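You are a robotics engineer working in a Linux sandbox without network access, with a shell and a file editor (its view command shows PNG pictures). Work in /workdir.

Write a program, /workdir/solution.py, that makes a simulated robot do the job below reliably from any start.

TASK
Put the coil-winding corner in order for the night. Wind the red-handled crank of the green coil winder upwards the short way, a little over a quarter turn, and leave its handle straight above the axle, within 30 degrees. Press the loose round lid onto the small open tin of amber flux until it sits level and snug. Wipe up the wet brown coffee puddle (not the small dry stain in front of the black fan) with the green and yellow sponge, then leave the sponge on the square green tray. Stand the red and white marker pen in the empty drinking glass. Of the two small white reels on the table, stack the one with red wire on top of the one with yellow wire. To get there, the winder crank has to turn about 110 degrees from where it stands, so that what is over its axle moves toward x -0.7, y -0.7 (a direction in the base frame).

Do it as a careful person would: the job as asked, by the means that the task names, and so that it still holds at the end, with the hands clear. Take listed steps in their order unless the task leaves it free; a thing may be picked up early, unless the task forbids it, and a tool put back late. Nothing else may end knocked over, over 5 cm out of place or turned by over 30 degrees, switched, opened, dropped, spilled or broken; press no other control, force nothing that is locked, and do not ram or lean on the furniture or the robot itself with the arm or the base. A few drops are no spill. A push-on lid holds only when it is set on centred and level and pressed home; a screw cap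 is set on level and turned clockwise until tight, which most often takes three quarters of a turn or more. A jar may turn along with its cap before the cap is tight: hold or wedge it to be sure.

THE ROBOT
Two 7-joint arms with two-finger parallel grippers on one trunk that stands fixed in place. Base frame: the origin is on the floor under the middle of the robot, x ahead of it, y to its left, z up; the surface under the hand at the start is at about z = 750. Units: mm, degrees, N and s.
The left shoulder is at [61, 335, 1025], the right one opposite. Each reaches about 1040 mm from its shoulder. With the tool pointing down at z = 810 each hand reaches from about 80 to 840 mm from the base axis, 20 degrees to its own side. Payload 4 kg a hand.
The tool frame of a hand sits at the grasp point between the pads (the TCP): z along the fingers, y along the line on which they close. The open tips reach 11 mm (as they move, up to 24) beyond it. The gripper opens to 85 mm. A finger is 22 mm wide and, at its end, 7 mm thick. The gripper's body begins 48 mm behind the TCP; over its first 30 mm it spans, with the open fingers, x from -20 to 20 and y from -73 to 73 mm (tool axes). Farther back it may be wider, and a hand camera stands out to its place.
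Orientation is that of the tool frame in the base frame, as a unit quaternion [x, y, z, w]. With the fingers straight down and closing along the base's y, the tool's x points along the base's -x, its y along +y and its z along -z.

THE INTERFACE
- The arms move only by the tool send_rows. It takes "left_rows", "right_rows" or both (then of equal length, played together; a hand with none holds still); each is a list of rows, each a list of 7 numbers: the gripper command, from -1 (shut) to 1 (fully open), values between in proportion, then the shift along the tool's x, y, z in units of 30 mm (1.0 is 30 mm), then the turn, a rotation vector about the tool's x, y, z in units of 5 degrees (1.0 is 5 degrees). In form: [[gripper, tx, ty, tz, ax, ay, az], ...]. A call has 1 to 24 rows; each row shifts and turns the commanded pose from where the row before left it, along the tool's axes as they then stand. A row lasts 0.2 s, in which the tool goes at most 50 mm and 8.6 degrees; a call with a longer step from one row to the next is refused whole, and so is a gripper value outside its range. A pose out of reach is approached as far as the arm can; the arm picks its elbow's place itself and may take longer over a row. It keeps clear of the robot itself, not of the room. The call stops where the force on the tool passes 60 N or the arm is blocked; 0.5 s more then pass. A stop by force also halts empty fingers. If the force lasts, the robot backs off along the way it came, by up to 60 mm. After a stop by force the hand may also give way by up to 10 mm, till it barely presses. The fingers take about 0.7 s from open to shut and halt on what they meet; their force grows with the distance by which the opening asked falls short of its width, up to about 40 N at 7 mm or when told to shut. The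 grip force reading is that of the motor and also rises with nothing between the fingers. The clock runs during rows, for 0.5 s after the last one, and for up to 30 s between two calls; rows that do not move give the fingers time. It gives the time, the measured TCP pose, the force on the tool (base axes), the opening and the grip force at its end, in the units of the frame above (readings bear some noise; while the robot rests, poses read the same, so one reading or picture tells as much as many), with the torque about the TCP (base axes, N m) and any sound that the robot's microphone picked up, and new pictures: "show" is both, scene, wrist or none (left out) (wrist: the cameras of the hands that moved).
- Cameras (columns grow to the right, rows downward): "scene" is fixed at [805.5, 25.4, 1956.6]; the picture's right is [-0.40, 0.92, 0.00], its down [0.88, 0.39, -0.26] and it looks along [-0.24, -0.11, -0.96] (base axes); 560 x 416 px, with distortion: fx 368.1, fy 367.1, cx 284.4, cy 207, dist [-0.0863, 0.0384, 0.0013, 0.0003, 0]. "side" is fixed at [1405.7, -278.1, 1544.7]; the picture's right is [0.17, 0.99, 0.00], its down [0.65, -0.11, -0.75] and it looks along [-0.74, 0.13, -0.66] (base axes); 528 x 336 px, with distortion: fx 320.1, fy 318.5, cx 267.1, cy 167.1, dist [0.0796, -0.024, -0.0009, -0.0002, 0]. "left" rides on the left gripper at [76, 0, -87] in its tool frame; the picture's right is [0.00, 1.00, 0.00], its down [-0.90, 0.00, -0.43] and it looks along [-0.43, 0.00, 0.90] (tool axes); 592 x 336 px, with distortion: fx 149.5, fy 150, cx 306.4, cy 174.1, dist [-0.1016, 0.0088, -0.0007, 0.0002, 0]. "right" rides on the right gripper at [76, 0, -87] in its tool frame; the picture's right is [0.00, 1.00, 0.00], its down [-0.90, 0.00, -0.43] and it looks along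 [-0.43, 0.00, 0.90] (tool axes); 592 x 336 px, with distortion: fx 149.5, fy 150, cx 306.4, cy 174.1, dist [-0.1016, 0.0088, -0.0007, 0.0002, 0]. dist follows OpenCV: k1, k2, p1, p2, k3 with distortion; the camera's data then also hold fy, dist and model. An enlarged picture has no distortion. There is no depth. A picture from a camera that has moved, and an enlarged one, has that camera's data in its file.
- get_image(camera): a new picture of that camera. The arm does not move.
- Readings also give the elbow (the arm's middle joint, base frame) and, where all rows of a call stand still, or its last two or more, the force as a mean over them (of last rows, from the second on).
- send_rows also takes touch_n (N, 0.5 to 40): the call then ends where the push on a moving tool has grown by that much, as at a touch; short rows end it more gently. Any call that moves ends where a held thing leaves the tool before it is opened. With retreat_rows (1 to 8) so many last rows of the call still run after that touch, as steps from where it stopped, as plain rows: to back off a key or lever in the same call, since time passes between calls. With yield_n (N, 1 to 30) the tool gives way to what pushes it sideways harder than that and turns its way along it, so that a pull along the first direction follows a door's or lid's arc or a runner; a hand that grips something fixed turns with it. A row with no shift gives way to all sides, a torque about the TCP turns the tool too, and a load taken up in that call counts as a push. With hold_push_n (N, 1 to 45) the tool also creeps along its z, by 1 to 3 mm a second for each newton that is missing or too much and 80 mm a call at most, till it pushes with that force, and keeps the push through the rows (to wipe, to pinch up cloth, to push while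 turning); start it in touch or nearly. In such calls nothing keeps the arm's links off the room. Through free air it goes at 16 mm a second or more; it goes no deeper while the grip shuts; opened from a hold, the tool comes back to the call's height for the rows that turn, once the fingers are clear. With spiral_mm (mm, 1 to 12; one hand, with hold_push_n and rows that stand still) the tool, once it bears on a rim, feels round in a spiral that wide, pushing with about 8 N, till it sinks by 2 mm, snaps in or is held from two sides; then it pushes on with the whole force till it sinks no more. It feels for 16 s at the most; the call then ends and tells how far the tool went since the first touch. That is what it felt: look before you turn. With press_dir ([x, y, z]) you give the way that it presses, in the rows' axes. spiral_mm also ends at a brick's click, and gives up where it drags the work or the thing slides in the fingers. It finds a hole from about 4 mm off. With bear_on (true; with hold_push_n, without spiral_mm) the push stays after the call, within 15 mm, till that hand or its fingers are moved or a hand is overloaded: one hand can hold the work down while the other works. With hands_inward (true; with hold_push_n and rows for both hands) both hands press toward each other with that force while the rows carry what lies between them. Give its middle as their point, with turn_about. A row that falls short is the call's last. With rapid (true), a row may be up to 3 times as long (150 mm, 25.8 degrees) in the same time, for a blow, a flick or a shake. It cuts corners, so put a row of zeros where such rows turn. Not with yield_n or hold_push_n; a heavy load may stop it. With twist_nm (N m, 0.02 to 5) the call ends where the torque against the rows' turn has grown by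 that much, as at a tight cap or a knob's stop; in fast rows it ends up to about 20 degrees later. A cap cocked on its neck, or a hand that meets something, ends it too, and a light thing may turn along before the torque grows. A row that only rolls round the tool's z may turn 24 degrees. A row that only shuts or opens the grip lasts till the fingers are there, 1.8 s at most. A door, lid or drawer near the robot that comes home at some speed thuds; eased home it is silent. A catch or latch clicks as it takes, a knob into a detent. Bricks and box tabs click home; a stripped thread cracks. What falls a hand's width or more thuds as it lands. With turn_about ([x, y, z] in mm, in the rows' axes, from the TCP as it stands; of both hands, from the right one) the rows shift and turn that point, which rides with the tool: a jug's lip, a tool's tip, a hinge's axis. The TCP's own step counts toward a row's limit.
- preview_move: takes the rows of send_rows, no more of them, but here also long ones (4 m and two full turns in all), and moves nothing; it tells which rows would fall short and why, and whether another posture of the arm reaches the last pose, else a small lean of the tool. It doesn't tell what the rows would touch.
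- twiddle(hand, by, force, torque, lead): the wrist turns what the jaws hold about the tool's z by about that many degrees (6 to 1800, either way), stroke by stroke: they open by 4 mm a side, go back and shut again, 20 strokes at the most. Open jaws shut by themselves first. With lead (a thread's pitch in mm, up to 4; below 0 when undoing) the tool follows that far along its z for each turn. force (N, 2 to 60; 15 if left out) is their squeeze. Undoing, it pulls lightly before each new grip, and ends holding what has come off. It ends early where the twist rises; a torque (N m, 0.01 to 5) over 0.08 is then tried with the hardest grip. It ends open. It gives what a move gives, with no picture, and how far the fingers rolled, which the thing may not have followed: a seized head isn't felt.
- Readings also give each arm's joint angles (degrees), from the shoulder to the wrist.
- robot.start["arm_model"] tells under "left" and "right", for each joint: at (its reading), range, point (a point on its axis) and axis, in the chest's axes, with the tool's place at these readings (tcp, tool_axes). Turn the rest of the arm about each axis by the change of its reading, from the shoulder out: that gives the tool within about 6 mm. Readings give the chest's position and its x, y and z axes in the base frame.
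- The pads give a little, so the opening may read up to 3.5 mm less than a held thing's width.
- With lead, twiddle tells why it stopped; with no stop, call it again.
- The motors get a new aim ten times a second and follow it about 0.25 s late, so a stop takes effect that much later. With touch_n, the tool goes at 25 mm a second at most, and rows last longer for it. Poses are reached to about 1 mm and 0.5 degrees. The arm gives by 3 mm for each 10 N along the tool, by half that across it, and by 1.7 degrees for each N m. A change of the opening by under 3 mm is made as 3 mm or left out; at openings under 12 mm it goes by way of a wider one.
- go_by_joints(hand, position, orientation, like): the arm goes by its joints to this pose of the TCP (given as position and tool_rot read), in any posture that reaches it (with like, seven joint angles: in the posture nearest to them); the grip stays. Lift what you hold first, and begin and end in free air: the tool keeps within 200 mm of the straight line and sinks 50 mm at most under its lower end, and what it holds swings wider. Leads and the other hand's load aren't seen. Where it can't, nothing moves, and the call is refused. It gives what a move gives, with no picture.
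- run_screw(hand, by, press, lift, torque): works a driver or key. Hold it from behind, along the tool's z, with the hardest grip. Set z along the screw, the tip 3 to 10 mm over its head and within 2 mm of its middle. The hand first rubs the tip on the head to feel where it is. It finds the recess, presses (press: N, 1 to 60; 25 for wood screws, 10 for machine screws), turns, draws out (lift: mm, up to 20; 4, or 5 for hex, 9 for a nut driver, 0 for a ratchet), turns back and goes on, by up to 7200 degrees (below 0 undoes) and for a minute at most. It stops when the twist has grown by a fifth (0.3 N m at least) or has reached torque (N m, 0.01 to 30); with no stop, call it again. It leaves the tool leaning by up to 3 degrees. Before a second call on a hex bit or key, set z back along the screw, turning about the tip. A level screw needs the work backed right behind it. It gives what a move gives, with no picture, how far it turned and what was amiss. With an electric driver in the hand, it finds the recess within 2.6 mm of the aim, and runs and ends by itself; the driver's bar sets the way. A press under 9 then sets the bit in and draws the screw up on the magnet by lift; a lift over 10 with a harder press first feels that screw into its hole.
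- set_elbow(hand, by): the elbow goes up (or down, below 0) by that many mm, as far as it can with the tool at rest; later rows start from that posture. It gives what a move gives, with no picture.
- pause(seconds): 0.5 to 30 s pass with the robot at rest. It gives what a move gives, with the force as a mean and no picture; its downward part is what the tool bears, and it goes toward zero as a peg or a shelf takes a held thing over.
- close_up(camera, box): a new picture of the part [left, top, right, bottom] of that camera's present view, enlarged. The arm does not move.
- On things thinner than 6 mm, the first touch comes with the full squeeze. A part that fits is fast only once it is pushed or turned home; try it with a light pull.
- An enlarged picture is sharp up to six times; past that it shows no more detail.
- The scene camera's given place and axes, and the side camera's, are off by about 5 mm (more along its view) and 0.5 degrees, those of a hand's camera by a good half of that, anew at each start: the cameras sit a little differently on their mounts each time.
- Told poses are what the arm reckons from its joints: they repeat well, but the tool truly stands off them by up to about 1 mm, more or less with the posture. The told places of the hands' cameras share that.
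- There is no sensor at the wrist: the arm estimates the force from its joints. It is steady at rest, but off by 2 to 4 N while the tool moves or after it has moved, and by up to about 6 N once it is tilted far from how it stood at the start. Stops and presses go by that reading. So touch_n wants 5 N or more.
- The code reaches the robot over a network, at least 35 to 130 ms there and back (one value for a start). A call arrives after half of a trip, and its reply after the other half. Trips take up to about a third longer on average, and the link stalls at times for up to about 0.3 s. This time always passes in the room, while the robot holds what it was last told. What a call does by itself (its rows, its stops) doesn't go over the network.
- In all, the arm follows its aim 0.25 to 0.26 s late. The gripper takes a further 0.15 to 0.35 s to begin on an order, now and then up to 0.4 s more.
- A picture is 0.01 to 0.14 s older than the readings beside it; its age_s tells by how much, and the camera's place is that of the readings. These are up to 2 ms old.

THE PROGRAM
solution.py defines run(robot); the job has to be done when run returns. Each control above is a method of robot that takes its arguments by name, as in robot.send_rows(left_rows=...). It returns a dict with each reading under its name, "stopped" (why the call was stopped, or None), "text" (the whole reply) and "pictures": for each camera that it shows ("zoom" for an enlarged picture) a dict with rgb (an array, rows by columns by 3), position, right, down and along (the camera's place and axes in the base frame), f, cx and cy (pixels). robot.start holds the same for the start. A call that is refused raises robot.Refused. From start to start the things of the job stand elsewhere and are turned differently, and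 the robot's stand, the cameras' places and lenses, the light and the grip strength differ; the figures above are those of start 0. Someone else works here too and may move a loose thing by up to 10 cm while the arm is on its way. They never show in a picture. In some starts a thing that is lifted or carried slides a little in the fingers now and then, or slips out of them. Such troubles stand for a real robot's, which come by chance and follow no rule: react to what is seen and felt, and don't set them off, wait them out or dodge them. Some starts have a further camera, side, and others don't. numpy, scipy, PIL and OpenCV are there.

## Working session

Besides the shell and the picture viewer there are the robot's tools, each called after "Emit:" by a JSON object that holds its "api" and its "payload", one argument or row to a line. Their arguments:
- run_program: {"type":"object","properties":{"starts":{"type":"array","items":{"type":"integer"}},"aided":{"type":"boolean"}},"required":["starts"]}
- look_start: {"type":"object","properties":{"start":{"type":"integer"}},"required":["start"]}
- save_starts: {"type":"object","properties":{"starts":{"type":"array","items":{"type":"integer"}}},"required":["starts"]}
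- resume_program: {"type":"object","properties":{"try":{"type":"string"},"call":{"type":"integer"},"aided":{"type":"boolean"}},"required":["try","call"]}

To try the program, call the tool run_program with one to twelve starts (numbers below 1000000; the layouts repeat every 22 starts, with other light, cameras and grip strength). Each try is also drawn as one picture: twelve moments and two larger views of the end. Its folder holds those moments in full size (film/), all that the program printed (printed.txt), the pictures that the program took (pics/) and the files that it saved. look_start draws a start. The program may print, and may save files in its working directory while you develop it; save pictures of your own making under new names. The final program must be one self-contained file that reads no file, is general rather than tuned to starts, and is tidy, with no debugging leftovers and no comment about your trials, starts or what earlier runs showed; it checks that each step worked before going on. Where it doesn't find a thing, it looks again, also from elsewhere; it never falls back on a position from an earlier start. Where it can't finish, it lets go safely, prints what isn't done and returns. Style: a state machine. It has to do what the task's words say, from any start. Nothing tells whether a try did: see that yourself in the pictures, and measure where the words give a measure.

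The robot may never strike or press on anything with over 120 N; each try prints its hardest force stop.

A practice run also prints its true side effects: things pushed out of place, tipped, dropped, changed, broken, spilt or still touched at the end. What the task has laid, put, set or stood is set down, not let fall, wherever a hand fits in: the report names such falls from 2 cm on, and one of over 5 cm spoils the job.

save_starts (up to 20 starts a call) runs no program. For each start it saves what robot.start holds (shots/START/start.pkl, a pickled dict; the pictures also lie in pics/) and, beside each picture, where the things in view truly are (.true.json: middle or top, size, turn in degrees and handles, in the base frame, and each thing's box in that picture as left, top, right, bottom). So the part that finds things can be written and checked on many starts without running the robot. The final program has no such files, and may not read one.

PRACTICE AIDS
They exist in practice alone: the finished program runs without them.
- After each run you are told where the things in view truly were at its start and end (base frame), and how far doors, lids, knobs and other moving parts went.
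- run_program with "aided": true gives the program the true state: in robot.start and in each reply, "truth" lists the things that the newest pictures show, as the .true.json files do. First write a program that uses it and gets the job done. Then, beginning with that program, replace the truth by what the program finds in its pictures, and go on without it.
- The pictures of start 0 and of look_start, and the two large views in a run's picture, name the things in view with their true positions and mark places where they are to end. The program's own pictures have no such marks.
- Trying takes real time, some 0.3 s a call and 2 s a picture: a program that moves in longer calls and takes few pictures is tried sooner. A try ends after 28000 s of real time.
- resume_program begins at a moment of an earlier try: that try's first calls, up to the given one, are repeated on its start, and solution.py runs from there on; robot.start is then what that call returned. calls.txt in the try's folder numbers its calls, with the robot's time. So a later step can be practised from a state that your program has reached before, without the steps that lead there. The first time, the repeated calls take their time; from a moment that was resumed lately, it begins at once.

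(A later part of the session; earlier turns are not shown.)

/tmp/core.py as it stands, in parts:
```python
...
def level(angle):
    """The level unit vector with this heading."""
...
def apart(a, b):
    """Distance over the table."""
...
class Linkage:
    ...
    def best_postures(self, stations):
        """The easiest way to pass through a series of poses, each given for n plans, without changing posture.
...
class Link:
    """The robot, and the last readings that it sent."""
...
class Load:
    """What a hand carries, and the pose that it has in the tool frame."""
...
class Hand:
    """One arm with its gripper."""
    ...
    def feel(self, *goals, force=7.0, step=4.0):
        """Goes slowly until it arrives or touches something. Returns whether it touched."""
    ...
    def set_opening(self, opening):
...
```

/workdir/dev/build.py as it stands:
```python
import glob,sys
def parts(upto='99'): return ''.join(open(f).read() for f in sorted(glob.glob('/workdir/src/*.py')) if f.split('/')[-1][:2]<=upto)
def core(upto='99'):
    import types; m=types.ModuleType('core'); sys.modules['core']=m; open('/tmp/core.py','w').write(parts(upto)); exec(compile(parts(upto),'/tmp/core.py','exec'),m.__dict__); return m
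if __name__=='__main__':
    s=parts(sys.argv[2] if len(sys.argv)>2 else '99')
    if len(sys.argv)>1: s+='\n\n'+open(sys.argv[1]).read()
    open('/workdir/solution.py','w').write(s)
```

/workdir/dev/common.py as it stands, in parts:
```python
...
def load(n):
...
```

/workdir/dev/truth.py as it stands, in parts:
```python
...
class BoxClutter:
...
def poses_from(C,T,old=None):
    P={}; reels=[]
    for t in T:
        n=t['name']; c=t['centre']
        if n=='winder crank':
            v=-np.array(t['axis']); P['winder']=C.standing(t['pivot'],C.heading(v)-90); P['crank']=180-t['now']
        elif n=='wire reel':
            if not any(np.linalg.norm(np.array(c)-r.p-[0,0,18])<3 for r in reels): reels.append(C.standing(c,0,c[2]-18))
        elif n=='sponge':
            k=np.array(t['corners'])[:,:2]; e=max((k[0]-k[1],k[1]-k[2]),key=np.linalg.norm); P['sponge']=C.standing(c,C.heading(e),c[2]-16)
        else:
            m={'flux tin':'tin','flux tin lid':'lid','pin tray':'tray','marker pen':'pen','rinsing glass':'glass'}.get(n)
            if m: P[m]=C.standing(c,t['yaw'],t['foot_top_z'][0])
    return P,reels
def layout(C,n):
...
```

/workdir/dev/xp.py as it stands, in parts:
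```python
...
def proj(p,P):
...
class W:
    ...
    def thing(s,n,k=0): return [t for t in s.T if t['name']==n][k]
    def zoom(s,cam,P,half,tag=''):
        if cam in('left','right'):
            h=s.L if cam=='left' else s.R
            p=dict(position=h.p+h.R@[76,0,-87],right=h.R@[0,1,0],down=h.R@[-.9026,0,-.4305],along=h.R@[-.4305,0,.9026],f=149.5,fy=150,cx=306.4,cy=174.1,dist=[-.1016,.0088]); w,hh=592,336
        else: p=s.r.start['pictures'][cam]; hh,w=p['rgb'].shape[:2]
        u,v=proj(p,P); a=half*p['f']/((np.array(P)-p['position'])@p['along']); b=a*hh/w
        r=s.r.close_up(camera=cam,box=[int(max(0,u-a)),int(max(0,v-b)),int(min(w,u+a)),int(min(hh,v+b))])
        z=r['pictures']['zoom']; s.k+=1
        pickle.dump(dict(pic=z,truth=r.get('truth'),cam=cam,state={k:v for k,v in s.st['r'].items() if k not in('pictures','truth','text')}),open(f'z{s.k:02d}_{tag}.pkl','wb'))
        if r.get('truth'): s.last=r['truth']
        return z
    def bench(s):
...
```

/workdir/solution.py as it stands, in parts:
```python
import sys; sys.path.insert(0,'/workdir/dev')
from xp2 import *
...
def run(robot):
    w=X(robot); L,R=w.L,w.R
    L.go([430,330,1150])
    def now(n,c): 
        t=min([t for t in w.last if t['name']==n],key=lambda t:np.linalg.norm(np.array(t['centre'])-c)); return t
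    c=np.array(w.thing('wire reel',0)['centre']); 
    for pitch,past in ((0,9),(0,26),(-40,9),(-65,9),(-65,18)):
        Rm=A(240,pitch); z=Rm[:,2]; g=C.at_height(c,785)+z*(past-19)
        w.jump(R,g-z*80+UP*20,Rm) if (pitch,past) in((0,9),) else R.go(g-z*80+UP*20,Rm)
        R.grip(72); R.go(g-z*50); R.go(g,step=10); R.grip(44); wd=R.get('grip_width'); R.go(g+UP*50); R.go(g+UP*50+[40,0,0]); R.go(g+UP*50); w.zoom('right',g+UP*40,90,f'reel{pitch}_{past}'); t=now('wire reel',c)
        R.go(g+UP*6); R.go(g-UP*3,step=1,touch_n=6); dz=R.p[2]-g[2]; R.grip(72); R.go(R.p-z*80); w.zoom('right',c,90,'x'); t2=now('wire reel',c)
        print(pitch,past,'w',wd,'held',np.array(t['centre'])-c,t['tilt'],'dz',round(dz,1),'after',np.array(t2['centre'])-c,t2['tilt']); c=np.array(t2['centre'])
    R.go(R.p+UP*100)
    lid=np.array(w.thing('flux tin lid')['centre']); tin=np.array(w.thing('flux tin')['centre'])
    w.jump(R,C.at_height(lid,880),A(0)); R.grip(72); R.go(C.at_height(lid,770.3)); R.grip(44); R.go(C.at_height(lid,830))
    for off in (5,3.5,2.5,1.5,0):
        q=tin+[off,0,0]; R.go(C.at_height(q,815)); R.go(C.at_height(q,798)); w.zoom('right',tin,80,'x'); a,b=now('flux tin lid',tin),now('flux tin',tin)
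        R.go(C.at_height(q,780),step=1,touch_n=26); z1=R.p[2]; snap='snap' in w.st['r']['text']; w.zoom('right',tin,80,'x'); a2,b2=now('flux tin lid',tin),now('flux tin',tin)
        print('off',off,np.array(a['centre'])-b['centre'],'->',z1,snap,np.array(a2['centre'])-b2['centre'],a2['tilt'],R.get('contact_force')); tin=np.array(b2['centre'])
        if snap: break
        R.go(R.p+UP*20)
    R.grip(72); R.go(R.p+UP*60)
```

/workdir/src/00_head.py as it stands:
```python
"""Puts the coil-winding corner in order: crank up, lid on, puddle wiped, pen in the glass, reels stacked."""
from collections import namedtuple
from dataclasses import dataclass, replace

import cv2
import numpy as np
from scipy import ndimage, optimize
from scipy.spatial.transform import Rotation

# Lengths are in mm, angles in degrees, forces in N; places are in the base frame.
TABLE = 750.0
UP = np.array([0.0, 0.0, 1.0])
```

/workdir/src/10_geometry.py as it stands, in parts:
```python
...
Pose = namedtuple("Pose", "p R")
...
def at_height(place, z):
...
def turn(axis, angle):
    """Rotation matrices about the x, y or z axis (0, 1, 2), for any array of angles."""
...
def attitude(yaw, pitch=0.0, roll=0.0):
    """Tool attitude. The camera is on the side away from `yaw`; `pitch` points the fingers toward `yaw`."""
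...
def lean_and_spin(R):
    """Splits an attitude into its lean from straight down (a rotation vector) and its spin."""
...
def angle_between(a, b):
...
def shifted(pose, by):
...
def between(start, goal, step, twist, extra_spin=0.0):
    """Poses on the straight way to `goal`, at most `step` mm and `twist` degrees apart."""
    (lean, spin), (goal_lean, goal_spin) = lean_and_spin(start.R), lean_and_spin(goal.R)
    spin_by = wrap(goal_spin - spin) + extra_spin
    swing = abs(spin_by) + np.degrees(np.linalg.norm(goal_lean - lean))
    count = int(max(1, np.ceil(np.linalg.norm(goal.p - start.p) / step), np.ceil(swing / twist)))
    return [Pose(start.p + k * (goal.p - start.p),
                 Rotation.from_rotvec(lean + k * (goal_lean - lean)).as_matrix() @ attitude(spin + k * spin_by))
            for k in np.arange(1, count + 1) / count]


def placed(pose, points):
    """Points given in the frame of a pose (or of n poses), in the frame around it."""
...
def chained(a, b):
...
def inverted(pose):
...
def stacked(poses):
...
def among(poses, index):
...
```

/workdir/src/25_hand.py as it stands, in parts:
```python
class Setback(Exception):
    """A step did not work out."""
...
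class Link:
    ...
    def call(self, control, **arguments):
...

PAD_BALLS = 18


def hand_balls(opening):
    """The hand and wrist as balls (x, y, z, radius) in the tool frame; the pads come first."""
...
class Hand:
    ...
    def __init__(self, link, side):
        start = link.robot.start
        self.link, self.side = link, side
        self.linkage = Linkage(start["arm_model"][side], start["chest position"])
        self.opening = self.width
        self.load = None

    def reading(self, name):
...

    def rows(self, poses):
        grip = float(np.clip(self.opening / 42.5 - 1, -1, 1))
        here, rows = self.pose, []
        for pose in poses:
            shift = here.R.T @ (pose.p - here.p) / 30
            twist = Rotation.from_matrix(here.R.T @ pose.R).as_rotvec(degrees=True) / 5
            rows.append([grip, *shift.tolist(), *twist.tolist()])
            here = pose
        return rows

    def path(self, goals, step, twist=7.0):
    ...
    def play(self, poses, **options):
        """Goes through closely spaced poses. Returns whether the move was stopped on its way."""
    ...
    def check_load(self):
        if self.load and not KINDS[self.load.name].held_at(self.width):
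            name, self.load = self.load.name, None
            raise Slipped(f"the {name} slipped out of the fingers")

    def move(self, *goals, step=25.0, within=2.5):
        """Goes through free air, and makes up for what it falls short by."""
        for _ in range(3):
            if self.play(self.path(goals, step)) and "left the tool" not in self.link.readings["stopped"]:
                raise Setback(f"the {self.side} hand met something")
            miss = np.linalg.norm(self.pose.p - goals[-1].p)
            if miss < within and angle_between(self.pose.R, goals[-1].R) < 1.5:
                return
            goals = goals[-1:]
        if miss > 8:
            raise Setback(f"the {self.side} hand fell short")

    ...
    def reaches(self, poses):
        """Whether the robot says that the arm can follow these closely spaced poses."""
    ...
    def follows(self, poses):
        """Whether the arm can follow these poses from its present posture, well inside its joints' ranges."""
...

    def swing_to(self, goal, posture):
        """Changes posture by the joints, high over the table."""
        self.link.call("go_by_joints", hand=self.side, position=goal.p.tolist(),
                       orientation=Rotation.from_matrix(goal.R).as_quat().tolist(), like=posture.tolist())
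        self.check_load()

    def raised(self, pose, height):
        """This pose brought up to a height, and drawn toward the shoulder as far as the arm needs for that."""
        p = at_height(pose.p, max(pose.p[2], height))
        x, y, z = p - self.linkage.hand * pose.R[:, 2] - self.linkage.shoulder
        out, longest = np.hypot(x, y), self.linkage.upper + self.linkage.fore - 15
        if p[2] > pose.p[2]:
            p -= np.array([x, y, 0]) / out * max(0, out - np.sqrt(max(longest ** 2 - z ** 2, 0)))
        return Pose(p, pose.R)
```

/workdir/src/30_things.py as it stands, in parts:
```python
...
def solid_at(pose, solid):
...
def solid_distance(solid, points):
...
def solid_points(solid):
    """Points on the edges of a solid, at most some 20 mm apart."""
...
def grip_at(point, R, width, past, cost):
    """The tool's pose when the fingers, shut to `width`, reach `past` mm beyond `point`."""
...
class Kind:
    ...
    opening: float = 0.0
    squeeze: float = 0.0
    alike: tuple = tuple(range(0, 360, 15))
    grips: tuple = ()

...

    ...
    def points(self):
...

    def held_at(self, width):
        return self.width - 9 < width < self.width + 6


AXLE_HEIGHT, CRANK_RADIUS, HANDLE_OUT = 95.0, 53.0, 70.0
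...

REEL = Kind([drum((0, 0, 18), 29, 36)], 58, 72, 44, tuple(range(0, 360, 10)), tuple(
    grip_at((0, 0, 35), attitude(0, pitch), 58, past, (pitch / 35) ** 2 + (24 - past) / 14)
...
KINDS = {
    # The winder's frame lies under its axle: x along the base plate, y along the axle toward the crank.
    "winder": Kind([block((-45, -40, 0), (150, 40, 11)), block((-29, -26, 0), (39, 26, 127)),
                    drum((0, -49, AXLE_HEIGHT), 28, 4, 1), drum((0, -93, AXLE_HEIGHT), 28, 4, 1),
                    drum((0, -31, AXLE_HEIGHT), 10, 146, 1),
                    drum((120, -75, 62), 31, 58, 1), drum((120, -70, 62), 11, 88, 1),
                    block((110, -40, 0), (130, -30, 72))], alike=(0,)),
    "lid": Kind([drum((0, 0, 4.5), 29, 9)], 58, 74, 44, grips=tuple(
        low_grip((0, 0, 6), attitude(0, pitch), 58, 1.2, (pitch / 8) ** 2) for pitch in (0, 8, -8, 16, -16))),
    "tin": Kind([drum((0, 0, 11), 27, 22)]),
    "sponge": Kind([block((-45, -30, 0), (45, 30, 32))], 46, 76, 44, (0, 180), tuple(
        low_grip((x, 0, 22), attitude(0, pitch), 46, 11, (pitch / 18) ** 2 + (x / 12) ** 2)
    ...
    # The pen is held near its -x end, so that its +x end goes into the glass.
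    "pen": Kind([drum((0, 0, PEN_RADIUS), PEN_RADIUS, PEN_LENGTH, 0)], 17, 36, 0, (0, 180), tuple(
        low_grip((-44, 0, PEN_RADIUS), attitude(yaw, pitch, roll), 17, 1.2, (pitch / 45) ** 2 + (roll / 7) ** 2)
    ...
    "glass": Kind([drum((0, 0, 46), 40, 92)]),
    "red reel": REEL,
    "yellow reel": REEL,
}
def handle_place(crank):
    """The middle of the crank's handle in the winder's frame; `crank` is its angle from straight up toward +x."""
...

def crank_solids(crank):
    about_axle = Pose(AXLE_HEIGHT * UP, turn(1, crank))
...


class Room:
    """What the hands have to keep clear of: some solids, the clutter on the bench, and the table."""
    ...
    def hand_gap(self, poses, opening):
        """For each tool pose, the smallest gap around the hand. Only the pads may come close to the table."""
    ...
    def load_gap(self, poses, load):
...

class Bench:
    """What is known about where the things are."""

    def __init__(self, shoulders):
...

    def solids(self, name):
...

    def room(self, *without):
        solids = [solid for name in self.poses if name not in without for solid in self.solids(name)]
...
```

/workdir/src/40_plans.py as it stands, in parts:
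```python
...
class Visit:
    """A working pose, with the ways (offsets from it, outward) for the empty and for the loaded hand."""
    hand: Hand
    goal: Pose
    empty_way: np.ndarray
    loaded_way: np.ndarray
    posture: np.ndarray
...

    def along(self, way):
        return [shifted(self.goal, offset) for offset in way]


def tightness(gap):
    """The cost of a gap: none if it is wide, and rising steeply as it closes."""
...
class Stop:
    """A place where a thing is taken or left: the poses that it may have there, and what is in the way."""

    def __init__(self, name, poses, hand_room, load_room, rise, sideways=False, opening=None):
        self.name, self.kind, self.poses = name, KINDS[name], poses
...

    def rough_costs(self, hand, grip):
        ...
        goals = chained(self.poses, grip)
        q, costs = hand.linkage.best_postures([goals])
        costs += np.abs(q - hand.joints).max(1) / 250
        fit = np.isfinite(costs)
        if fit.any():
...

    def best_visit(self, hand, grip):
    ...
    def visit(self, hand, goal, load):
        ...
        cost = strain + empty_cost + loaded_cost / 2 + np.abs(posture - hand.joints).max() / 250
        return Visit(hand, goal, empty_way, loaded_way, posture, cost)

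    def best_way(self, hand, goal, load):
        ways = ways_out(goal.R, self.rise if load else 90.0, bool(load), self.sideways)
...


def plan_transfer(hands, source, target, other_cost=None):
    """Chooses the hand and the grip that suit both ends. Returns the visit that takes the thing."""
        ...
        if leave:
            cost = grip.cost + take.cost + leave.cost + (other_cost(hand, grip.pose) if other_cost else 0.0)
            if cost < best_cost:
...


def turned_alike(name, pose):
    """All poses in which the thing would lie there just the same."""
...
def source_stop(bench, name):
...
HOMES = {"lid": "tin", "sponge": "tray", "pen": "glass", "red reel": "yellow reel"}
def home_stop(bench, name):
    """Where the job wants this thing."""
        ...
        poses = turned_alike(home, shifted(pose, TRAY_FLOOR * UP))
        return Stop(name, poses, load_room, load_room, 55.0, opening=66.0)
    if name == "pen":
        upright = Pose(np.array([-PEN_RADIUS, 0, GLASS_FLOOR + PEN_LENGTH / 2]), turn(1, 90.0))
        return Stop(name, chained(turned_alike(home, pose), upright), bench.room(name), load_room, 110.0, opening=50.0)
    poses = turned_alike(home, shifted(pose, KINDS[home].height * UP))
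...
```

```bash
cd /workdir; python3 - <<'EOF'
import re
p='src/25_hand.py'; s=open(p).read()
s=s[:s.index('    def swing_to(')]
s+='''    def raised(self, pose, height):
        """This pose brought up to a height, and drawn toward the shoulder as far as the arm needs for that."""
        p = at_height(pose.p, max(pose.p[2], height))
        x, y, z = p - self.linkage.hand * pose.R[:, 2] - self.linkage.shoulder
        out, longest = np.hypot(x, y), self.linkage.upper + self.linkage.fore - 15
        if p[2] > pose.p[2]:
            p -= np.array([x, y, 0]) / out * max(0, out - np.sqrt(max(longest ** 2 - z ** 2, 0)))
        return Pose(p, pose.R)

    def travel(self, way, posture, room):
        """Goes to the first pose of `way`, arriving in a posture that can go on along it."""
        route = self.route(way, room)
        if route is None:
            self.change_posture(way[0], posture)
            route = self.route(way, room)
        if route is None:
            raise Setback(f"there is no clear way for the {self.side} hand")
        if self.play(route):
            raise Setback(f"the {self.side} hand met something")
        self.move(way[0])

    def route(self, way, room):
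        """The lowest route to the first pose of `way` that is clear and within reach, or None."""
        here, goal, step = self.pose, way[0], 30.0 if self.load else 42.0
        onward = [pose for a, b in zip(way, way[1:]) for pose in between(a, b, step, 7.5)]
        ends = stacked([here, goal])
        end_gaps = room.travel_gap(ends, self.width, self.load)
        for height in (0, 870, 920, 970, 1020, 1080):
            corners = [here, self.raised(here, height), self.raised(goal, height), goal]
            for extra_spin in (0, 360, -360):
                legs = list(zip(corners, corners[1:], (0, extra_spin, 0)))
                fine = stacked([pose for a, b, spin in legs for pose in between(a, b, 12.0, 4.0, spin)])
                wanted = (end_gaps + 0.15 * np.linalg.norm(fine.p[:, None] - ends.p, axis=-1)).min(1)
                if (room.travel_gap(fine, self.width, self.load) < np.minimum(wanted, 30) - 2).any():
                    continue
                poses = [pose for a, b, spin in legs for pose in between(a, b, step, 7.5, spin)]
                if self.follows(poses + onward) and self.reaches(poses + onward):
                    return poses
        return None

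    def change_posture(self, goal, posture):
        """Goes by the joints, high over the table, to a place above `goal` and a posture like this one."""
        self.play(self.path([self.raised(self.pose, SWING_HEIGHT)], 30.0))
        if self.pose.p[2] < SWING_HEIGHT - 60:
            raise Setback(f"the {self.side} hand cannot rise")
        lean, spin = lean_and_spin(goal.R)
        for share in (1.0, 0.5, 0.0):
            over = self.raised(Pose(goal.p, Rotation.from_rotvec(share * lean).as_matrix() @ attitude(spin)), SWING_HEIGHT)
            (q,), (strain,) = self.linkage.postures(*stacked([over]))
            unlike = np.abs(q - posture).max(1) + 10 * strain
            if unlike.min() < 120:
                break
        self.link.call("go_by_joints", hand=self.side, position=over.p.tolist(), like=q[unlike.argmin()].tolist(),
                       orientation=Rotation.from_matrix(over.R).as_quat().tolist())
        self.check_load()

    def easiest(self, poses):
        """For each of n poses, the posture for it and the cost of getting there."""
        q, strain = self.linkage.best_postures([poses])
        return q, strain + np.abs(q - self.joints).max(1) / 250
'''
s=s.replace('PAD_BALLS = 18\n','PAD_BALLS = 18\nSWING_HEIGHT = 1100.0\n')
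s=s.replace('''        if self.load and not KINDS[self.load.name].held_at(self.width):
''','''        if self.load and not KINDS[self.load.name].held_at(self.width, self.reading("finger_force")):
''')
s=s.replace('''if self.play(self.path(goals, step)) and "left the tool" not in self.link.readings["stopped"]:''','''if self.play(self.path(goals, step)):''')
s=s.replace('''        for _ in range(3):
            if self.play(self.path(goals, step)):
                raise Setback(f"the {self.side} hand met something")
            miss = np.linalg.norm(self.pose.p - goals[-1].p)
            if miss < within and angle_between(self.pose.R, goals[-1].R) < 1.5:
                return
            goals = goals[-1:]
        if miss > 8:
''','''        for _ in range(3):
            if len(goals) == 1 and self.is_at(goals[0], within):
                return
            if self.play(self.path(goals, step)):
                raise Setback(f"the {self.side} hand met something")
            goals = goals[-1:]
        if not self.is_at(goals[0], 8.0):
''')
s=s.replace('''    def rows(self, poses):''','''    def is_at(self, pose, within):
        return np.linalg.norm(self.pose.p - pose.p) < within and angle_between(self.pose.R, pose.R) < 0.6 * within

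    def rows(self, poses):''')
open(p,'w').write(s)

p='src/30_things.py'; s=open(p).read()
s=s.replace('''    def held_at(self, width):
        return self.width - 9 < width < self.width + 6''','''    def held_at(self, width, force):
        return self.width - 9 < width < self.width + 6 and force > 2''')
s=s.replace('''

class Bench:''','''
    def travel_gap(self, poses, opening, load):
        """The smallest gap around hand and load, the table included."""
        gaps = np.minimum(self.hand_gap(poses, opening), poses.p[:, 2] - 25 - TABLE)
        if load:
            lowest = placed(chained(poses, load.pose), KINDS[load.name].points)[..., 2].min(-1)
            gaps = np.minimum(gaps, np.minimum(self.load_gap(poses, load), lowest - TABLE))
        return gaps


class Bench:''')
open(p,'w').write(s)

p='src/40_plans.py'; s=open(p).read()
s=s.replace('''    goal: Pose
    empty_way''','''    goal: Pose
    load: Load
    empty_way''')
s=s.replace('''    def along(self, way):
        return [shifted(self.goal, offset) for offset in way]
''','''    def way_out(self, loaded):
        return [shifted(self.goal, offset) for offset in (self.loaded_way if loaded else self.empty_way)]

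    def way_in(self, loaded):
        return self.way_out(loaded)[::-1] + [self.goal]

    def short_of_goal(self, loaded, by):
        """The way in, ending this far before the goal or at its last corner."""
        *way, corner, _ = self.way_in(loaded)
        last_leg = corner.p - self.goal.p
        return way + [corner, shifted(self.goal, last_leg * min(1.0, by / np.linalg.norm(last_leg)))]
''')
s=s.replace('''        q, costs = hand.linkage.best_postures([goals])
        costs += np.abs(q - hand.joints).max(1) / 250
''','''        costs = hand.easiest(goals)[1]
''')
s=s.replace('return Visit(hand, goal, empty_way','return Visit(hand, goal, load, empty_way')
s=s.replace('''    def best_way(self''','''    def corrected(self, visit, load):
        """The same visit, after a small change in where the thing lies or in how it is held."""
        goals = chained(self.poses, inverted(load.pose))
        nearest = np.einsum("nij,ij->n", goals.R, visit.goal.R).argmax()
        return replace(visit, goal=among(goals, nearest), load=load)

    def best_way(self''')
s=s.replace('def plan_transfer(hands, source, target, other_cost=None):','def plan_transfer(hands, source, target):')
s=s.replace(' + (other_cost(hand, grip.pose) if other_cost else 0.0)','')
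s+='''

def handle_grip(bench, grip, crank):
    """The tool's pose when it holds the crank's handle at this angle; the hand keeps its attitude all the way."""
    return chained(bench.poses["winder"], shifted(grip, handle_place(crank)))


def crank_arc(bench, grip, step):
    angles = np.linspace(bench.crank, 0.0, int(abs(bench.crank) / step) + 2)
    return angles, [handle_grip(bench, grip, angle) for angle in angles]


CRANK_OPENING = 45.0


def plan_crank(hands, bench):
    """Chooses the hand and its grip on the handle. Returns them with the posture to arrive in, or None."""
    room = Room(bench.room("winder").solids + [solid_at(bench.poses["winder"], s) for s in KINDS["winder"].solids],
                bench.clutter)
    options = []
    for grip in (grip_at((0, 4, 0), attitude(yaw, pitch), 18, 11, (pitch / 15) ** 2 + (yaw > 0))
                 for yaw in (-90, 90) for pitch in (0, 12, -12, 24, -24)):
        arc = crank_arc(bench, grip.pose, 25.0)[1]
        way = [shifted(arc[0], 90 * UP)] + arc + [shifted(arc[-1], 60 * UP)]
        cost = grip.cost + tightness(room.hand_gap(stacked(way), CRANK_OPENING).min())
        for hand in hands:
            (posture,), (strain,) = hand.linkage.best_postures([stacked([pose]) for pose in way])
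            options.append((cost + strain + np.abs(posture - hand.joints).max() / 250, hand, grip.pose, posture))
    cost, *plan = min(options, key=lambda option: option[0])
    return plan if np.isfinite(cost) else None


Stroke = namedtuple("Stroke", "start end posture missed")


def plan_stroke(hand, bench, wet):
    """The straight stroke of the held sponge, across its length, that best passes over the wet places, or None."""
    room, grip = bench.room("sponge"), inverted(hand.load.pose)
    middle = at_height(wet.mean(0), TABLE)
    across = np.arange(-120.0, 121.0, 8.0)
    best, best_worth = None, -np.inf
    for R in turn(2, np.arange(0.0, 360.0, 15.0)):
        x, y, _ = ((wet - middle) @ R).T
        if not np.isfinite(hand.easiest(stacked([chained(Pose(middle, R), grip)]))[1][0]):
            continue
        for lane in np.arange(-50.0, 51.0, 10.0):
            under = np.clip((45 - np.abs(x - lane)) / 12, 0, 1)
            if not under.any():
                continue
            spots = across[(across > y[under > 0].min() - 42) & (across < y[under > 0].max() + 42)]
            poses = chained(Pose(middle + lane * R[:, 0] + spots[:, None] * R[:, 1], R), grip)
            free = room.travel_gap(shifted(poses, 20 * UP), hand.width, None) > 8
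            runs, count = ndimage.label(free & (room.load_gap(poses, hand.load) > 7))
            for run in (np.flatnonzero(runs == k + 1) for k in range(count)):
                rubbed = np.minimum(spots[run[-1]], y + 30) - np.maximum(spots[run[0]], y - 30)
                wiped = under * np.clip(rubbed / 40, 0, 1)
                worth = 10 * wiped.mean() + 0.02 * np.min(45 - np.abs(x - lane)).clip(0, 25)
                if wiped.max() > 0.2 and worth > best_worth:
                    ends = [Pose(poses.p[i], poses.R) for i in (run[0], run[-1])]
                    stations = [stacked([pose]) for pose in (shifted(ends[0], 60 * UP), *ends)]
                    (posture,), (strain,) = hand.linkage.best_postures(stations)
                    worth -= 0.3 * strain + np.abs(posture - hand.joints).max() / 400
                    if worth > best_worth:
                        best, best_worth = Stroke(*ends, posture, wet[wiped < 0.8]), worth
    return best


CAMERA_MOUNT = np.array([76.0, 0.0, -87.0])
Vantage = namedtuple("Vantage", "hand pose posture")


def hidden_by_hand(eye, points, opening, load):
    """Which points (tool frame) the hand itself, or what it holds, hides from its camera at `eye`."""
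    rays = points - eye
    length = np.linalg.norm(rays, axis=-1, keepdims=True)
    rays = rays / length
    balls = hand_balls(opening)
    balls = balls[balls[:, 2] > -80]
    along = np.minimum(rays @ (balls[:, :3] - eye).T, length)
    off = np.linalg.norm(eye + along[..., None] * rays[..., None, :] - balls[:, :3], axis=-1)
    hidden = (off < balls[:, 3] + 1).any(-1)
    if load:
        steps = eye + np.minimum(np.arange(70.0, 260.0, 4.0), length)[..., None] * rays[..., None, :]
        for solid in KINDS[load.name].solids:
            hidden |= (solid_distance(solid_at(load.pose, solid), steps) < 2).any(-1)
    return hidden


def hidden_by(solids, eye, points):
    """Which points these solids hide from an eye (or from each of n eyes)."""
    rays = eye[..., None, :] - points
    rays /= np.linalg.norm(rays, axis=-1, keepdims=True)
    steps = points[:, None] + np.arange(6.0, 170.0, 5.0)[:, None] * rays[..., None, :]
    hidden = np.zeros(rays.shape[:-1], bool)
    for solid in solids:
        if np.linalg.norm(solid.centre - points.mean(0)) < np.linalg.norm(solid.half) + 250:
            hidden |= (solid_distance(solid, steps) < 1).any(-1)
    return hidden


def plan_view(hands, bench, name, points, attitudes=None):
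    """A pose from which a hand's camera has a close and free view of these points of a thing."""
    if attitudes is None:
        attitudes = np.array([attitude(yaw, pitch) for pitch in (0, 20, -20, 40) for yaw in range(0, 360, 30)])
    options = []
    for hand in hands:
        carried = [hand.load.name] if hand.load else []
        room, blinds = bench.room(*carried), bench.room(name, *carried).solids
        for spot in np.array([(x, 0.0, z) for x in (0, 35, 70, 100) for z in (90, 130, 180, 240)]):
            poses = Pose(points.mean(0) - attitudes @ spot, attitudes)
            postures, costs = hand.easiest(poses)
            costs += spot[2] / 80 + spot[0] / 120 + 3 * (1 + attitudes[:, 2, 2])
            costs += tightness(room.travel_gap(poses, hand.width, hand.load) - 15)
            options += [(costs[i], hand, among(poses, i), postures[i], blinds) for i in np.flatnonzero(np.isfinite(costs))]
    best, best_cost = None, np.inf
    for cost, hand, pose, posture, blinds in sorted(options, key=lambda option: option[0]):
        if cost >= best_cost:
            break
        hidden = hidden_by_hand(CAMERA_MOUNT, (points - pose.p) @ pose.R, hand.width, hand.load)
        cost += 12 * np.mean(hidden | hidden_by(blinds, pose.p + pose.R @ CAMERA_MOUNT, points))
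        if cost < best_cost:
            best, best_cost = Vantage(hand, pose, posture), cost
    if best is None:
        raise Setback(f"no camera gets a view of the {name}")
    return best
'''
open(p,'w').write(s)

p='src/10_geometry.py'; s=open(p).read()
s=s.replace('''    count = int(max(1, np.ceil(np.linalg.norm(goal.p - start.p) / step), np.ceil(swing / twist)))
''','''    count = int(np.ceil(max(np.linalg.norm(goal.p - start.p) / step, swing / twist) - 1e-6))
''').replace("for k in np.arange(1, count + 1) / count]","for k in np.linspace(0, 1, count + 1)[1:]]")
open(p,'w').write(s)
EOF
grep -n "def path" -A8 src/25_hand.py
```

```text
98:    def path(self, goals, step, twist=7.0):
99-        poses = [self.pose]
100-        for goal in goals:
101-            poses += between(poses[-1], goal, step, twist)
102-        return poses[1:]
103-
104-    def play(self, poses, **options):
105-        """Goes through closely spaced poses. Returns whether the move was stopped on its way."""
106-        rows = self.rows(poses)
```

```bash
cd /workdir; cat > src/60_job.py <<'EOF'


# ---------------------------------------------------------------- the job

class State(Enum):
    SURVEY = auto()
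    CHOOSE = auto()
    TURN_CRANK = auto()
    TAKE_LID = auto()
    SET_LID = auto()
    PRESS_LID = auto()
    TAKE_SPONGE = auto()
    WIPE = auto()
    LEAVE_SPONGE = auto()
    TAKE_PEN = auto()
    STAND_PEN = auto()
    TAKE_REEL = auto()
    STACK_REEL = auto()
    RECOVER = auto()
    REVIEW = auto()
    END = auto()


# The chores in their order, each with the state that begins it.
CHORES = {"wind the crank up": State.TURN_CRANK, "press the lid onto the tin": State.TAKE_LID,
          "wipe up the coffee": State.TAKE_SPONGE, "leave the sponge on the tray": State.TAKE_SPONGE,
          "stand the pen in the glass": State.TAKE_PEN, "stack the reels": State.TAKE_REEL}
CRANK, LID, COFFEE, SPONGE, PEN, REELS = CHORES
TRIES = 6
SMALL_SHIFT = 8.0
SEATED_LID_TOP = TABLE + 25.0


class Job:
    """The state machine. Each state is a method that returns the next state or raises a Setback."""

    def __init__(self, robot):
        self.link = Link(robot)
        self.hands = [Hand(self.link, side) for side in ("left", "right")]
        self.bench = Bench([hand.linkage.shoulder for hand in self.hands])
        self.eyes = Eyes(self.link, self.hands, self.bench)
        self.hand = self.hands[0]
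        self.way_back = []
        self.tries = dict.fromkeys(CHORES, 0)
        self.done = set()

    def run(self):
        state = State.SURVEY
        while state is not State.END:
            try:
                state = getattr(self, state.name.lower())()
            except Setback as setback:
                print(f"{state.name}: {setback}")
                state = State.CHOOSE if state is State.RECOVER else State.RECOVER
        for chore in CHORES:
            if chore not in self.done:
                print(f"Not done: {chore}")

    # -- states

    def survey(self):
        for hand in self.hands:
            self.park(hand)
        self.eyes.survey()
        return State.CHOOSE

    def choose(self):
        for chore, state in CHORES.items():
            if chore not in self.done and self.tries[chore] < TRIES:
                self.tries[chore] += 1
                return state
        return State.REVIEW

    def turn_crank(self):
        bench = self.bench
        self.inspect("winder")
        for _ in range(3):
            if abs(bench.crank) < 12:
                self.done.add(CRANK)
                return State.CHOOSE
            plan = plan_crank(self.hands, bench)
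            if plan is None:
                raise Setback("no hand can get at the crank")
            hand, grip, posture = plan
            self.use(hand).set_opening(CRANK_OPENING)
            arc = crank_arc(bench, grip, 6.0)[1]
            hand.travel([shifted(arc[0], 90 * UP)] + arc, posture, bench.room())
            if self.eyes.relocate("winder", hand) > SMALL_SHIFT:
                continue
            arc = crank_arc(bench, grip, 6.0)[1]
            self.way_back = [shifted(arc[0], 90 * UP)]
            hand.move(shifted(arc[0], 32 * UP))
            if hand.feel(arc[0]):
                raise Setback("the fingers met something beside the crank's handle")
            hand.set_opening(12.0)
            if not 13 < hand.width < 23:
                raise Setback("the crank's handle is not between the fingers")
            hand.play(arc[1:], touch_n=25.0)
            hand.set_opening(CRANK_OPENING)
            bench.crank = crank_angle(bench.poses["winder"], chained(hand.pose, inverted(grip)).p)
            self.way_back = [shifted(hand.pose, 70 * UP)]
            self.back_out()
            self.inspect("winder")
        raise Setback("the crank's handle is not above the axle")

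    def take_lid(self):
        self.take("lid")
        return State.SET_LID

    def set_lid(self):
        hand, visit = self.hand, self.bring_home()
        hand.feel(shifted(visit.goal, -9 * UP), force=21.0, step=0.8)
        print("lid", round(hand.pose.p[2] - visit.goal.p[2], 1), "snap" in self.link.readings["text"], hand.reading("contact_force"))
        self.let_go(visit)
        return State.PRESS_LID

    def press_lid(self):
        self.inspect("lid")
        self.done.add(LID)
        return State.CHOOSE

    def take_sponge(self):
        if not self.hand.load:
            self.take("sponge")
        return State.LEAVE_SPONGE if COFFEE in self.done or self.tries[SPONGE] else State.WIPE

    def wipe(self):
        hand, bench = self.hand, self.bench
        for _ in range(3):
            self.go_and_see("puddle", bench.wet, [hand])
            wet = self.eyes.wet_places(hand)
            if not len(wet):
                self.done.add(COFFEE)
                return State.CHOOSE
            for _ in range(3):
                stroke = plan_stroke(hand, bench, wet)
                if stroke is None:
                    raise Setback("the sponge cannot get at the coffee")
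                self.rub(stroke)
                wet = stroke.missed
                if not len(wet):
                    break
        raise Setback("there is still coffee on the table")

    def leave_sponge(self):
        self.set_down(self.bring_home())
        self.inspect("sponge")
        self.done.add(SPONGE)
        return State.CHOOSE

    def take_pen(self):
        self.take("pen")
        return State.STAND_PEN

    def stand_pen(self):
        self.set_down(self.bring_home(), feel_from=14.0, feel_past=10.0)
        self.inspect("glass")
        self.done.add(PEN)
        return State.CHOOSE

    def take_reel(self):
        self.inspect("yellow reel")
        self.inspect("red reel")
        self.take("red reel")
        return State.STACK_REEL

    def stack_reel(self):
        self.set_down(self.bring_home())
        self.inspect("red reel")
        self.done.add(REELS)
        return State.CHOOSE

    def recover(self):
        hand = self.hand
        if not hand.load:
            hand.set_opening(min(hand.width + 14, 85.0) if hand.reading("finger_force") > 2 else hand.opening)
        self.back_out()
        if hand.load:
            self.put_back()
        return State.SURVEY

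    def review(self):
        for hand in self.hands:
            self.park(hand)
        self.eyes.survey()
        return State.END

    # -- what the states are made of

    def use(self, hand):
        """Makes this the working hand, with the other one out of its way."""
        if hand is not self.hand:
            self.park(self.hand)
            self.hand = hand
        return hand

    def park(self, hand):
        place = np.array([330.0, 470.0 * np.sign(hand.linkage.shoulder[1]), 1150.0])
        if np.linalg.norm(hand.pose.p - place) > 10:
            poses = Pose(np.tile(place, (24, 1)), attitude(np.arange(0.0, 360.0, 15.0)))
            postures, costs = hand.easiest(poses)
            hand.travel([among(poses, costs.argmin())], postures[costs.argmin()], self.bench.room())

    def back_out(self):
        way, self.way_back = self.way_back, []
        if way:
            self.hand.move(*way, step=12.0, within=6.0)

    def go_and_see(self, name, points, hands, attitudes=None):
        vantage = plan_view(hands, self.bench, name, points, attitudes)
        self.use(vantage.hand).travel([vantage.pose], vantage.posture, self.bench.room())
        return vantage.hand

    def inspect(self, name, hands=None, attitudes=None):
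        """Takes a close look at a thing."""
        for _ in range(3):
            hand = self.go_and_see(name, self.bench.landmarks(name), hands or self.hands, attitudes)
            if self.eyes.relocate(name, hand) < 30:
                return

    def take(self, name):
        """Picks a thing up, with the hand and the grip that also suit the place where it belongs."""
        bench, kind = self.bench, KINDS[name]
        for _ in range(5):
            visit = plan_transfer(self.hands, source_stop(bench, name), home_stop(bench, name))
            if visit is None:
                raise Setback(f"no hand can get at the {name}")
            hand = self.use(visit.hand)
            hand.set_opening(kind.opening)
            hand.travel(visit.way_in(False), visit.posture, bench.room())
            if self.eyes.relocate(name, hand) > SMALL_SHIFT:
                continue
            visit = source_stop(bench, name).corrected(visit, visit.load)
            self.way_back = visit.way_out(False)
            hand.move(*visit.short_of_goal(False, 38.0), step=15.0)
            if self.eyes.relocate(name, hand) <= SMALL_SHIFT:
                break
            self.back_out()
        else:
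            raise Setback(f"the {name} does not stay put")
        visit = source_stop(bench, name).corrected(visit, visit.load)
        hand.move(visit.short_of_goal(False, 34.0)[-1], within=1.0)
        if hand.feel(visit.goal) and not hand.is_at(visit.goal, 4.0):
            raise Setback(f"the fingers met something beside the {name}")
        hand.set_opening(kind.squeeze)
        if not kind.held_at(hand.width, hand.reading("finger_force")):
            raise Setback(f"the {name} is not between the fingers")
        self.taken_from = bench.poses.pop(name)
        hand.load = visit.load
        self.way_back = visit.way_out(True)
        self.back_out()
        self.eyes.look_in_hand(hand)

    def bring_home(self):
        """Carries the load to the start of its way into its place, which it looks at first."""
        hand, bench, name = self.hand, self.bench, self.hand.load.name
        for _ in range(5):
            visit = home_stop(bench, name).best_visit(hand, inverted(hand.load.pose))
            if visit is None:
                raise Setback(f"the {hand.side} hand cannot get at the {HOMES[name]}")
            self.go_and_see(HOMES[name], bench.landmarks(HOMES[name]), [hand], visit.goal.R[None])
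            if self.eyes.relocate(HOMES[name], hand) > SMALL_SHIFT:
                continue
            visit = home_stop(bench, name).corrected(visit, hand.load)
            hand.travel(visit.way_in(True), visit.posture, bench.room())
            self.eyes.look_in_hand(hand)
            if self.eyes.relocate(HOMES[name], hand) <= SMALL_SHIFT:
                visit = home_stop(bench, name).corrected(visit, hand.load)
                self.way_back = visit.way_out(True)
                hand.move(*visit.short_of_goal(True, 14.0), step=12.0, within=1.0)
                return visit
        raise Setback(f"the {HOMES[name]} does not stay put")

    def set_down(self, visit, feel_from=4.0, feel_past=4.0):
        hand = self.hand
        if not hand.feel(shifted(visit.goal, feel_from * UP)):
            hand.feel(shifted(visit.goal, -feel_past * UP), force=5.0, step=1.0)
        print("set", visit.load.name, round(hand.pose.p[2] - visit.goal.p[2], 1), hand.reading("contact_force"))
        self.let_go(visit)

    def let_go(self, visit):
        hand = self.hand
        load, hand.load = hand.load, None
        self.bench.poses[load.name] = chained(hand.pose, load.pose)
        hand.set_opening(KINDS[load.name].release)
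        self.way_back = [shifted(hand.pose, offset) for offset in visit.empty_way]
        self.back_out()

    def put_back(self):
        """Sets the load down where it was taken."""
        hand, name, room = self.hand, self.hand.load.name, self.bench.room()
        stop = Stop(name, turned_alike(name, self.taken_from), room, room, 60.0, sideways=True)
        visit = stop.best_visit(hand, inverted(hand.load.pose))
        hand.travel(visit.way_in(True), visit.posture, room)
        hand.move(*visit.short_of_goal(True, 14.0), step=12.0)
        self.set_down(visit)

    def rub(self, stroke):
        """Wipes there and back, with the sponge pressed lightly onto the table."""
        hand = self.hand
        hand.travel([shifted(stroke.start, 35 * UP), stroke.start, stroke.end], stroke.posture, self.bench.room())
        self.way_back = [shifted(stroke.start, 45 * UP)]
        hand.move(shifted(stroke.start, 8 * UP), step=12.0)
        touched = hand.feel(shifted(stroke.start, -8 * UP), force=5.0, step=1.0)
        sink = (hand.pose.p[2] - stroke.start.p[2]) * UP
        print("rub", touched, sink[2].round(1), hand.reading("contact_force"), round(apart(stroke.start.p, stroke.end.p)), len(stroke.missed))
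        hand.play(hand.path([shifted(stroke.end, sink)], 10.0))
        print("   ", hand.reading("contact_force"))
        hand.play(hand.path([shifted(stroke.start, sink)], 10.0))
        self.back_out()
        self.eyes.look_in_hand(hand)


def run(robot):
    Job(robot).run()
EOF
python3 - <<'EOF'
p='/workdir/src/00_head.py'; s=open(p).read()
s=s.replace("from dataclasses import dataclass, replace\n","from dataclasses import dataclass, replace\nfrom enum import Enum, auto\n"); open(p,'w').write(s)
p='/workdir/src/30_things.py'; s=open(p).read()
s=s.replace("    squeeze: float = 0.0\n","    squeeze: float = 0.0\n    release: float = 0.0\n")
s=s.replace("58, 72, 44, tuple","58, 72, 44, 72, tuple").replace("58, 74, 44, grips","58, 74, 44, 74, grips").replace("46, 76, 44, (0, 180)","46, 76, 44, 66, (0, 180)").replace("17, 36, 0, (0, 180)","17, 36, 0, 50, (0, 180)")
s=s.replace('''def crank_solids(''','''def crank_angle(winder, handle):
    x, _, z = (handle - winder.p) @ winder.R
    return np.degrees(np.arctan2(x, z - AXLE_HEIGHT))


def crank_solids(''')
s=s.replace('''    def room(self''','''    def landmarks(self, name):
        """The points of a thing that a camera should see."""
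        if name == "winder":
            return solid_points(self.solids(name)[-1])
        points = placed(self.poses[name], KINDS[name].points)
        return points[points[:, 2] > points[:, 2].max() - 8]

    def room(self''')
open(p,'w').write(s)
p='/workdir/src/40_plans.py'; s=open(p).read()
s=s.replace("rise, sideways=False, opening=None):","rise, sideways=False, opening=None):")
s=s.replace("55.0, opening=66.0)","55.0, opening=KINDS[name].release)").replace("110.0, opening=50.0)","110.0, opening=KINDS[name].release)")
s=s.replace('''    angles = np.linspace(bench.crank, 0.0, int(abs(bench.crank) / step) + 2)
    return angles, [handle_grip(bench, grip, angle) for angle in angles]''','''    return [handle_grip(bench, grip, angle) for angle in np.linspace(bench.crank, 0.0, int(abs(bench.crank) / step) + 2)]''')
s=s.replace("25.0)[1]","25.0)")
open(p,'w').write(s)
p='/workdir/src/60_job.py'; s=open(p).read()
s=s.replace("6.0)[1]","6.0)")
open(p,'w').write(s)
EOF
cat > dev/stub.py <<'EOF'


# ---- truth stub
import sys, pickle, time
sys.path.insert(0, '/workdir/dev')
import truth as _T, xp as _xp
_C = sys.modules.get(__name__) or __import__('types').SimpleNamespace(**globals())


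class Eyes:
    def __init__(s, link, hands, bench):
        global _C
        _C = __import__('types').SimpleNamespace(**globals())
        s.link, s.hands, s.bench, s.k = link, hands, bench, 0
        st = link.robot.start
        best = min(range(22), key=lambda n: s.diff(_T.layout(_C, n), st['truth']))
        s.true = _T.layout(_C, best); print('layout', best)
        bench.crank = s.true.pop('crank'); bench.poses = dict(s.true); w = s.true['winder']
        bench.clutter = _T.BoxClutter(_C, w); s.wiped = 0
        c = w.p + w.R @ [-260, -156, 0]
        bench.wet = np.array([c + r * level(a) for r in (12, 25, 38) for a in range(0, 360, 30)])
        s.dump('start', 'all', None, dict(st))

    def diff(s, L, T):
        P, _ = _T.poses_from(_C, T)
        return sum(apart(P[k].p, L[k].p) for k in P if k != 'crank')

    def dump(s, tag, cam, pic, reply):
        s.k += 1
        state = {k: v for k, v in s.link.readings.items() if k not in ('pictures', 'truth', 'text', 'arm_model')}
        loads = {h.side: h.load and (h.load.name, h.load.pose.p, h.load.pose.R) for h in s.hands}
        pickle.dump(dict(pic=pic or reply['pictures'], truth=reply.get('truth'), cam=cam, state=state, loads=loads, crank=s.bench.crank,
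                         poses={k: tuple(v) for k, v in s.true.items()}), open(f'z{s.k:03d}_{tag}.pkl', 'wb'))

    def note(s, reply):
        T = reply.get('truth') or []
        P, reels = _T.poses_from(_C, T)
        s.raw = T
        if 'crank' in P: s.crank = P.pop('crank')
        held = [h.load.name for h in s.hands if h.load]
        for r in reels:
            y = s.true['yellow reel']
            if r.p[2] > 753: k = 'red reel'
            elif 'red reel' in held: k = 'yellow reel' if len(reels) > 1 or apart(r.p, y.p) < 110 else 'red reel'
            else: k = min(('red reel', 'yellow reel'), key=lambda k: np.linalg.norm(s.true[k].p - r.p))
            P[k] = r
        for k, v in P.items():
            if k not in held and k in s.bench.poses and apart(v.p, s.true[k].p) > 4 and apart(v.p, s.bench.poses[k].p) > 4:
                print(f"  MOVED {k} by {np.round(v.p - s.bench.poses[k].p)} t={s.link.readings['t']} hands", [round(np.linalg.norm(h.pose.p - s.bench.poses[k].p)) for h in s.hands])
            s.true[k] = v
        return P

    def zoom(s, cam, P, half, tag):
        if cam in ('left', 'right'):
            h = s.hands[cam == 'right'].pose
            p = dict(position=h.p + h.R @ [76, 0, -87], right=h.R @ [0, 1, 0], down=h.R @ [-.9026, 0, -.4305], along=h.R @ [-.4305, 0, .9026])
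            p.update({k: s.link.robot.start['pictures'][cam][k] for k in ('f', 'fy', 'cx', 'cy', 'dist')})
        else: p = s.link.robot.start['pictures'][cam]
        hh, w = s.link.robot.start['pictures'][cam]['rgb'].shape[:2]
        u, v = _xp.proj(p, P); b = min(hh / 2, half * p['f'] / ((P - p['position']) @ p['along'])); a = b * w / hh
        u, v = np.clip(u, a, w - a), np.clip(v, b, hh - b)
        r = s.link.call('close_up', camera=cam, box=[int(max(0, u - a)), int(max(0, v - b)), int(u + a), int(v + b)])
        seen = s.note(r); s.dump(tag, cam, r['pictures']['zoom'], r)
        return seen

    def survey(s):
        for cam in ('left', 'right'):
            r = s.link.call('get_image', camera=cam); s.note(r); s.dump('survey', cam, r['pictures'][cam], r)
        w = s.true['winder']
        for u, v in ((-150, -50), (-150, -400), (-150, -750)):
            s.zoom('scene', w.p + w.R @ [u, v, 0], 230, 'survey')
        for k in s.true:
            if not any(h.load and h.load.name == k for h in s.hands): s.bench.poses[k] = s.true[k]

    def relocate(s, name, hand):
        c = s.bench.landmarks(name).mean(0); tag = name.replace(' ', '')
        if WIDE: s.zoom(hand.side, c, 150, tag + '_wide')
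        seen = s.zoom(hand.side, c, 55 if name not in ('pen', 'tray', 'sponge', 'winder') else 85, tag)
        if name not in seen: seen = s.zoom(hand.side, c, 250, tag + '_wide')
        old, new = s.bench.poses[name], s.true[name]
        s.bench.poses[name] = new
        if name == 'winder': s.bench.crank = s.crank
        return apart(old.p, new.p)

    def look_in_hand(s, hand):
        name = hand.load.name; pose = chained(hand.pose, hand.load.pose); c = pose.p + pose.R @ KINDS[name].solids[0].centre
        s.zoom(hand.side, c, 50 if name in ('lid', 'red reel') else 80, name.replace(' ', '') + '_held')
        n = {'lid': 'flux tin lid', 'pen': 'marker pen', 'red reel': 'wire reel', 'sponge': 'sponge'}[name]
        ts = [t for t in s.raw if t['name'] == n]
        if not ts: print('  held thing not in truth'); return
        t = min(ts, key=lambda t: np.linalg.norm(t['centre'] - c)); d = (t['centre'] - c) @ hand.pose.R
        if np.linalg.norm(d) > 1.8 or t.get('tilt', 0): print(f'  held {name} off {np.round(d, 1)} tilt {t.get("tilt")} w={hand.width} t={s.link.readings["t"]}')
        if np.linalg.norm(d) > 1.5: hand.load = Load(name, shifted(hand.load.pose, d))

    def wet_places(s, hand):
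        s.zoom(hand.side, s.bench.wet.mean(0), 100, 'puddle'); s.wiped += 1
        return s.bench.wet if s.wiped == 1 else s.bench.wet[:0]


WIDE = True
_swing = Hand.change_posture
def _cp(self, *a):
    t = self.link.readings['t']; _swing(self, *a); print(f'  swing {self.side} {self.link.readings["t"] - t:.0f}s')
Hand.change_posture = _cp
_choose = Job.choose
def _ch(self):
    r = _choose(self); print(f'[{self.link.readings["t"]:.0f}] {r.name}'); return r
Job.choose = _ch
EOF
cd dev; python3 build.py stub.py; python3 -c "
from common import *
s,T=load(5); print([t for t in T if t['name'] in('marker pen','flux tin lid')])"; python3 -m pyflakes ../solution.py 2>&1 | head
```

```text
[{'name': 'marker pen', 'centre': [334.0, -1024.0, 759.0], 'size': [135.0, 20.0, 18.0], 'yaw': 149.0, 'tilt': 0, 'foot_top_z': [750.0, 768.0]}, {'name': 'flux tin lid', 'centre': [310.0, -500.0, 754.0], 'size': [58.0, 58.0, 9.0], 'yaw': -90.0, 'tilt': 0, 'foot_top_z': [750.0, 759.0]}]
python3.13: No module named pyflakes
```

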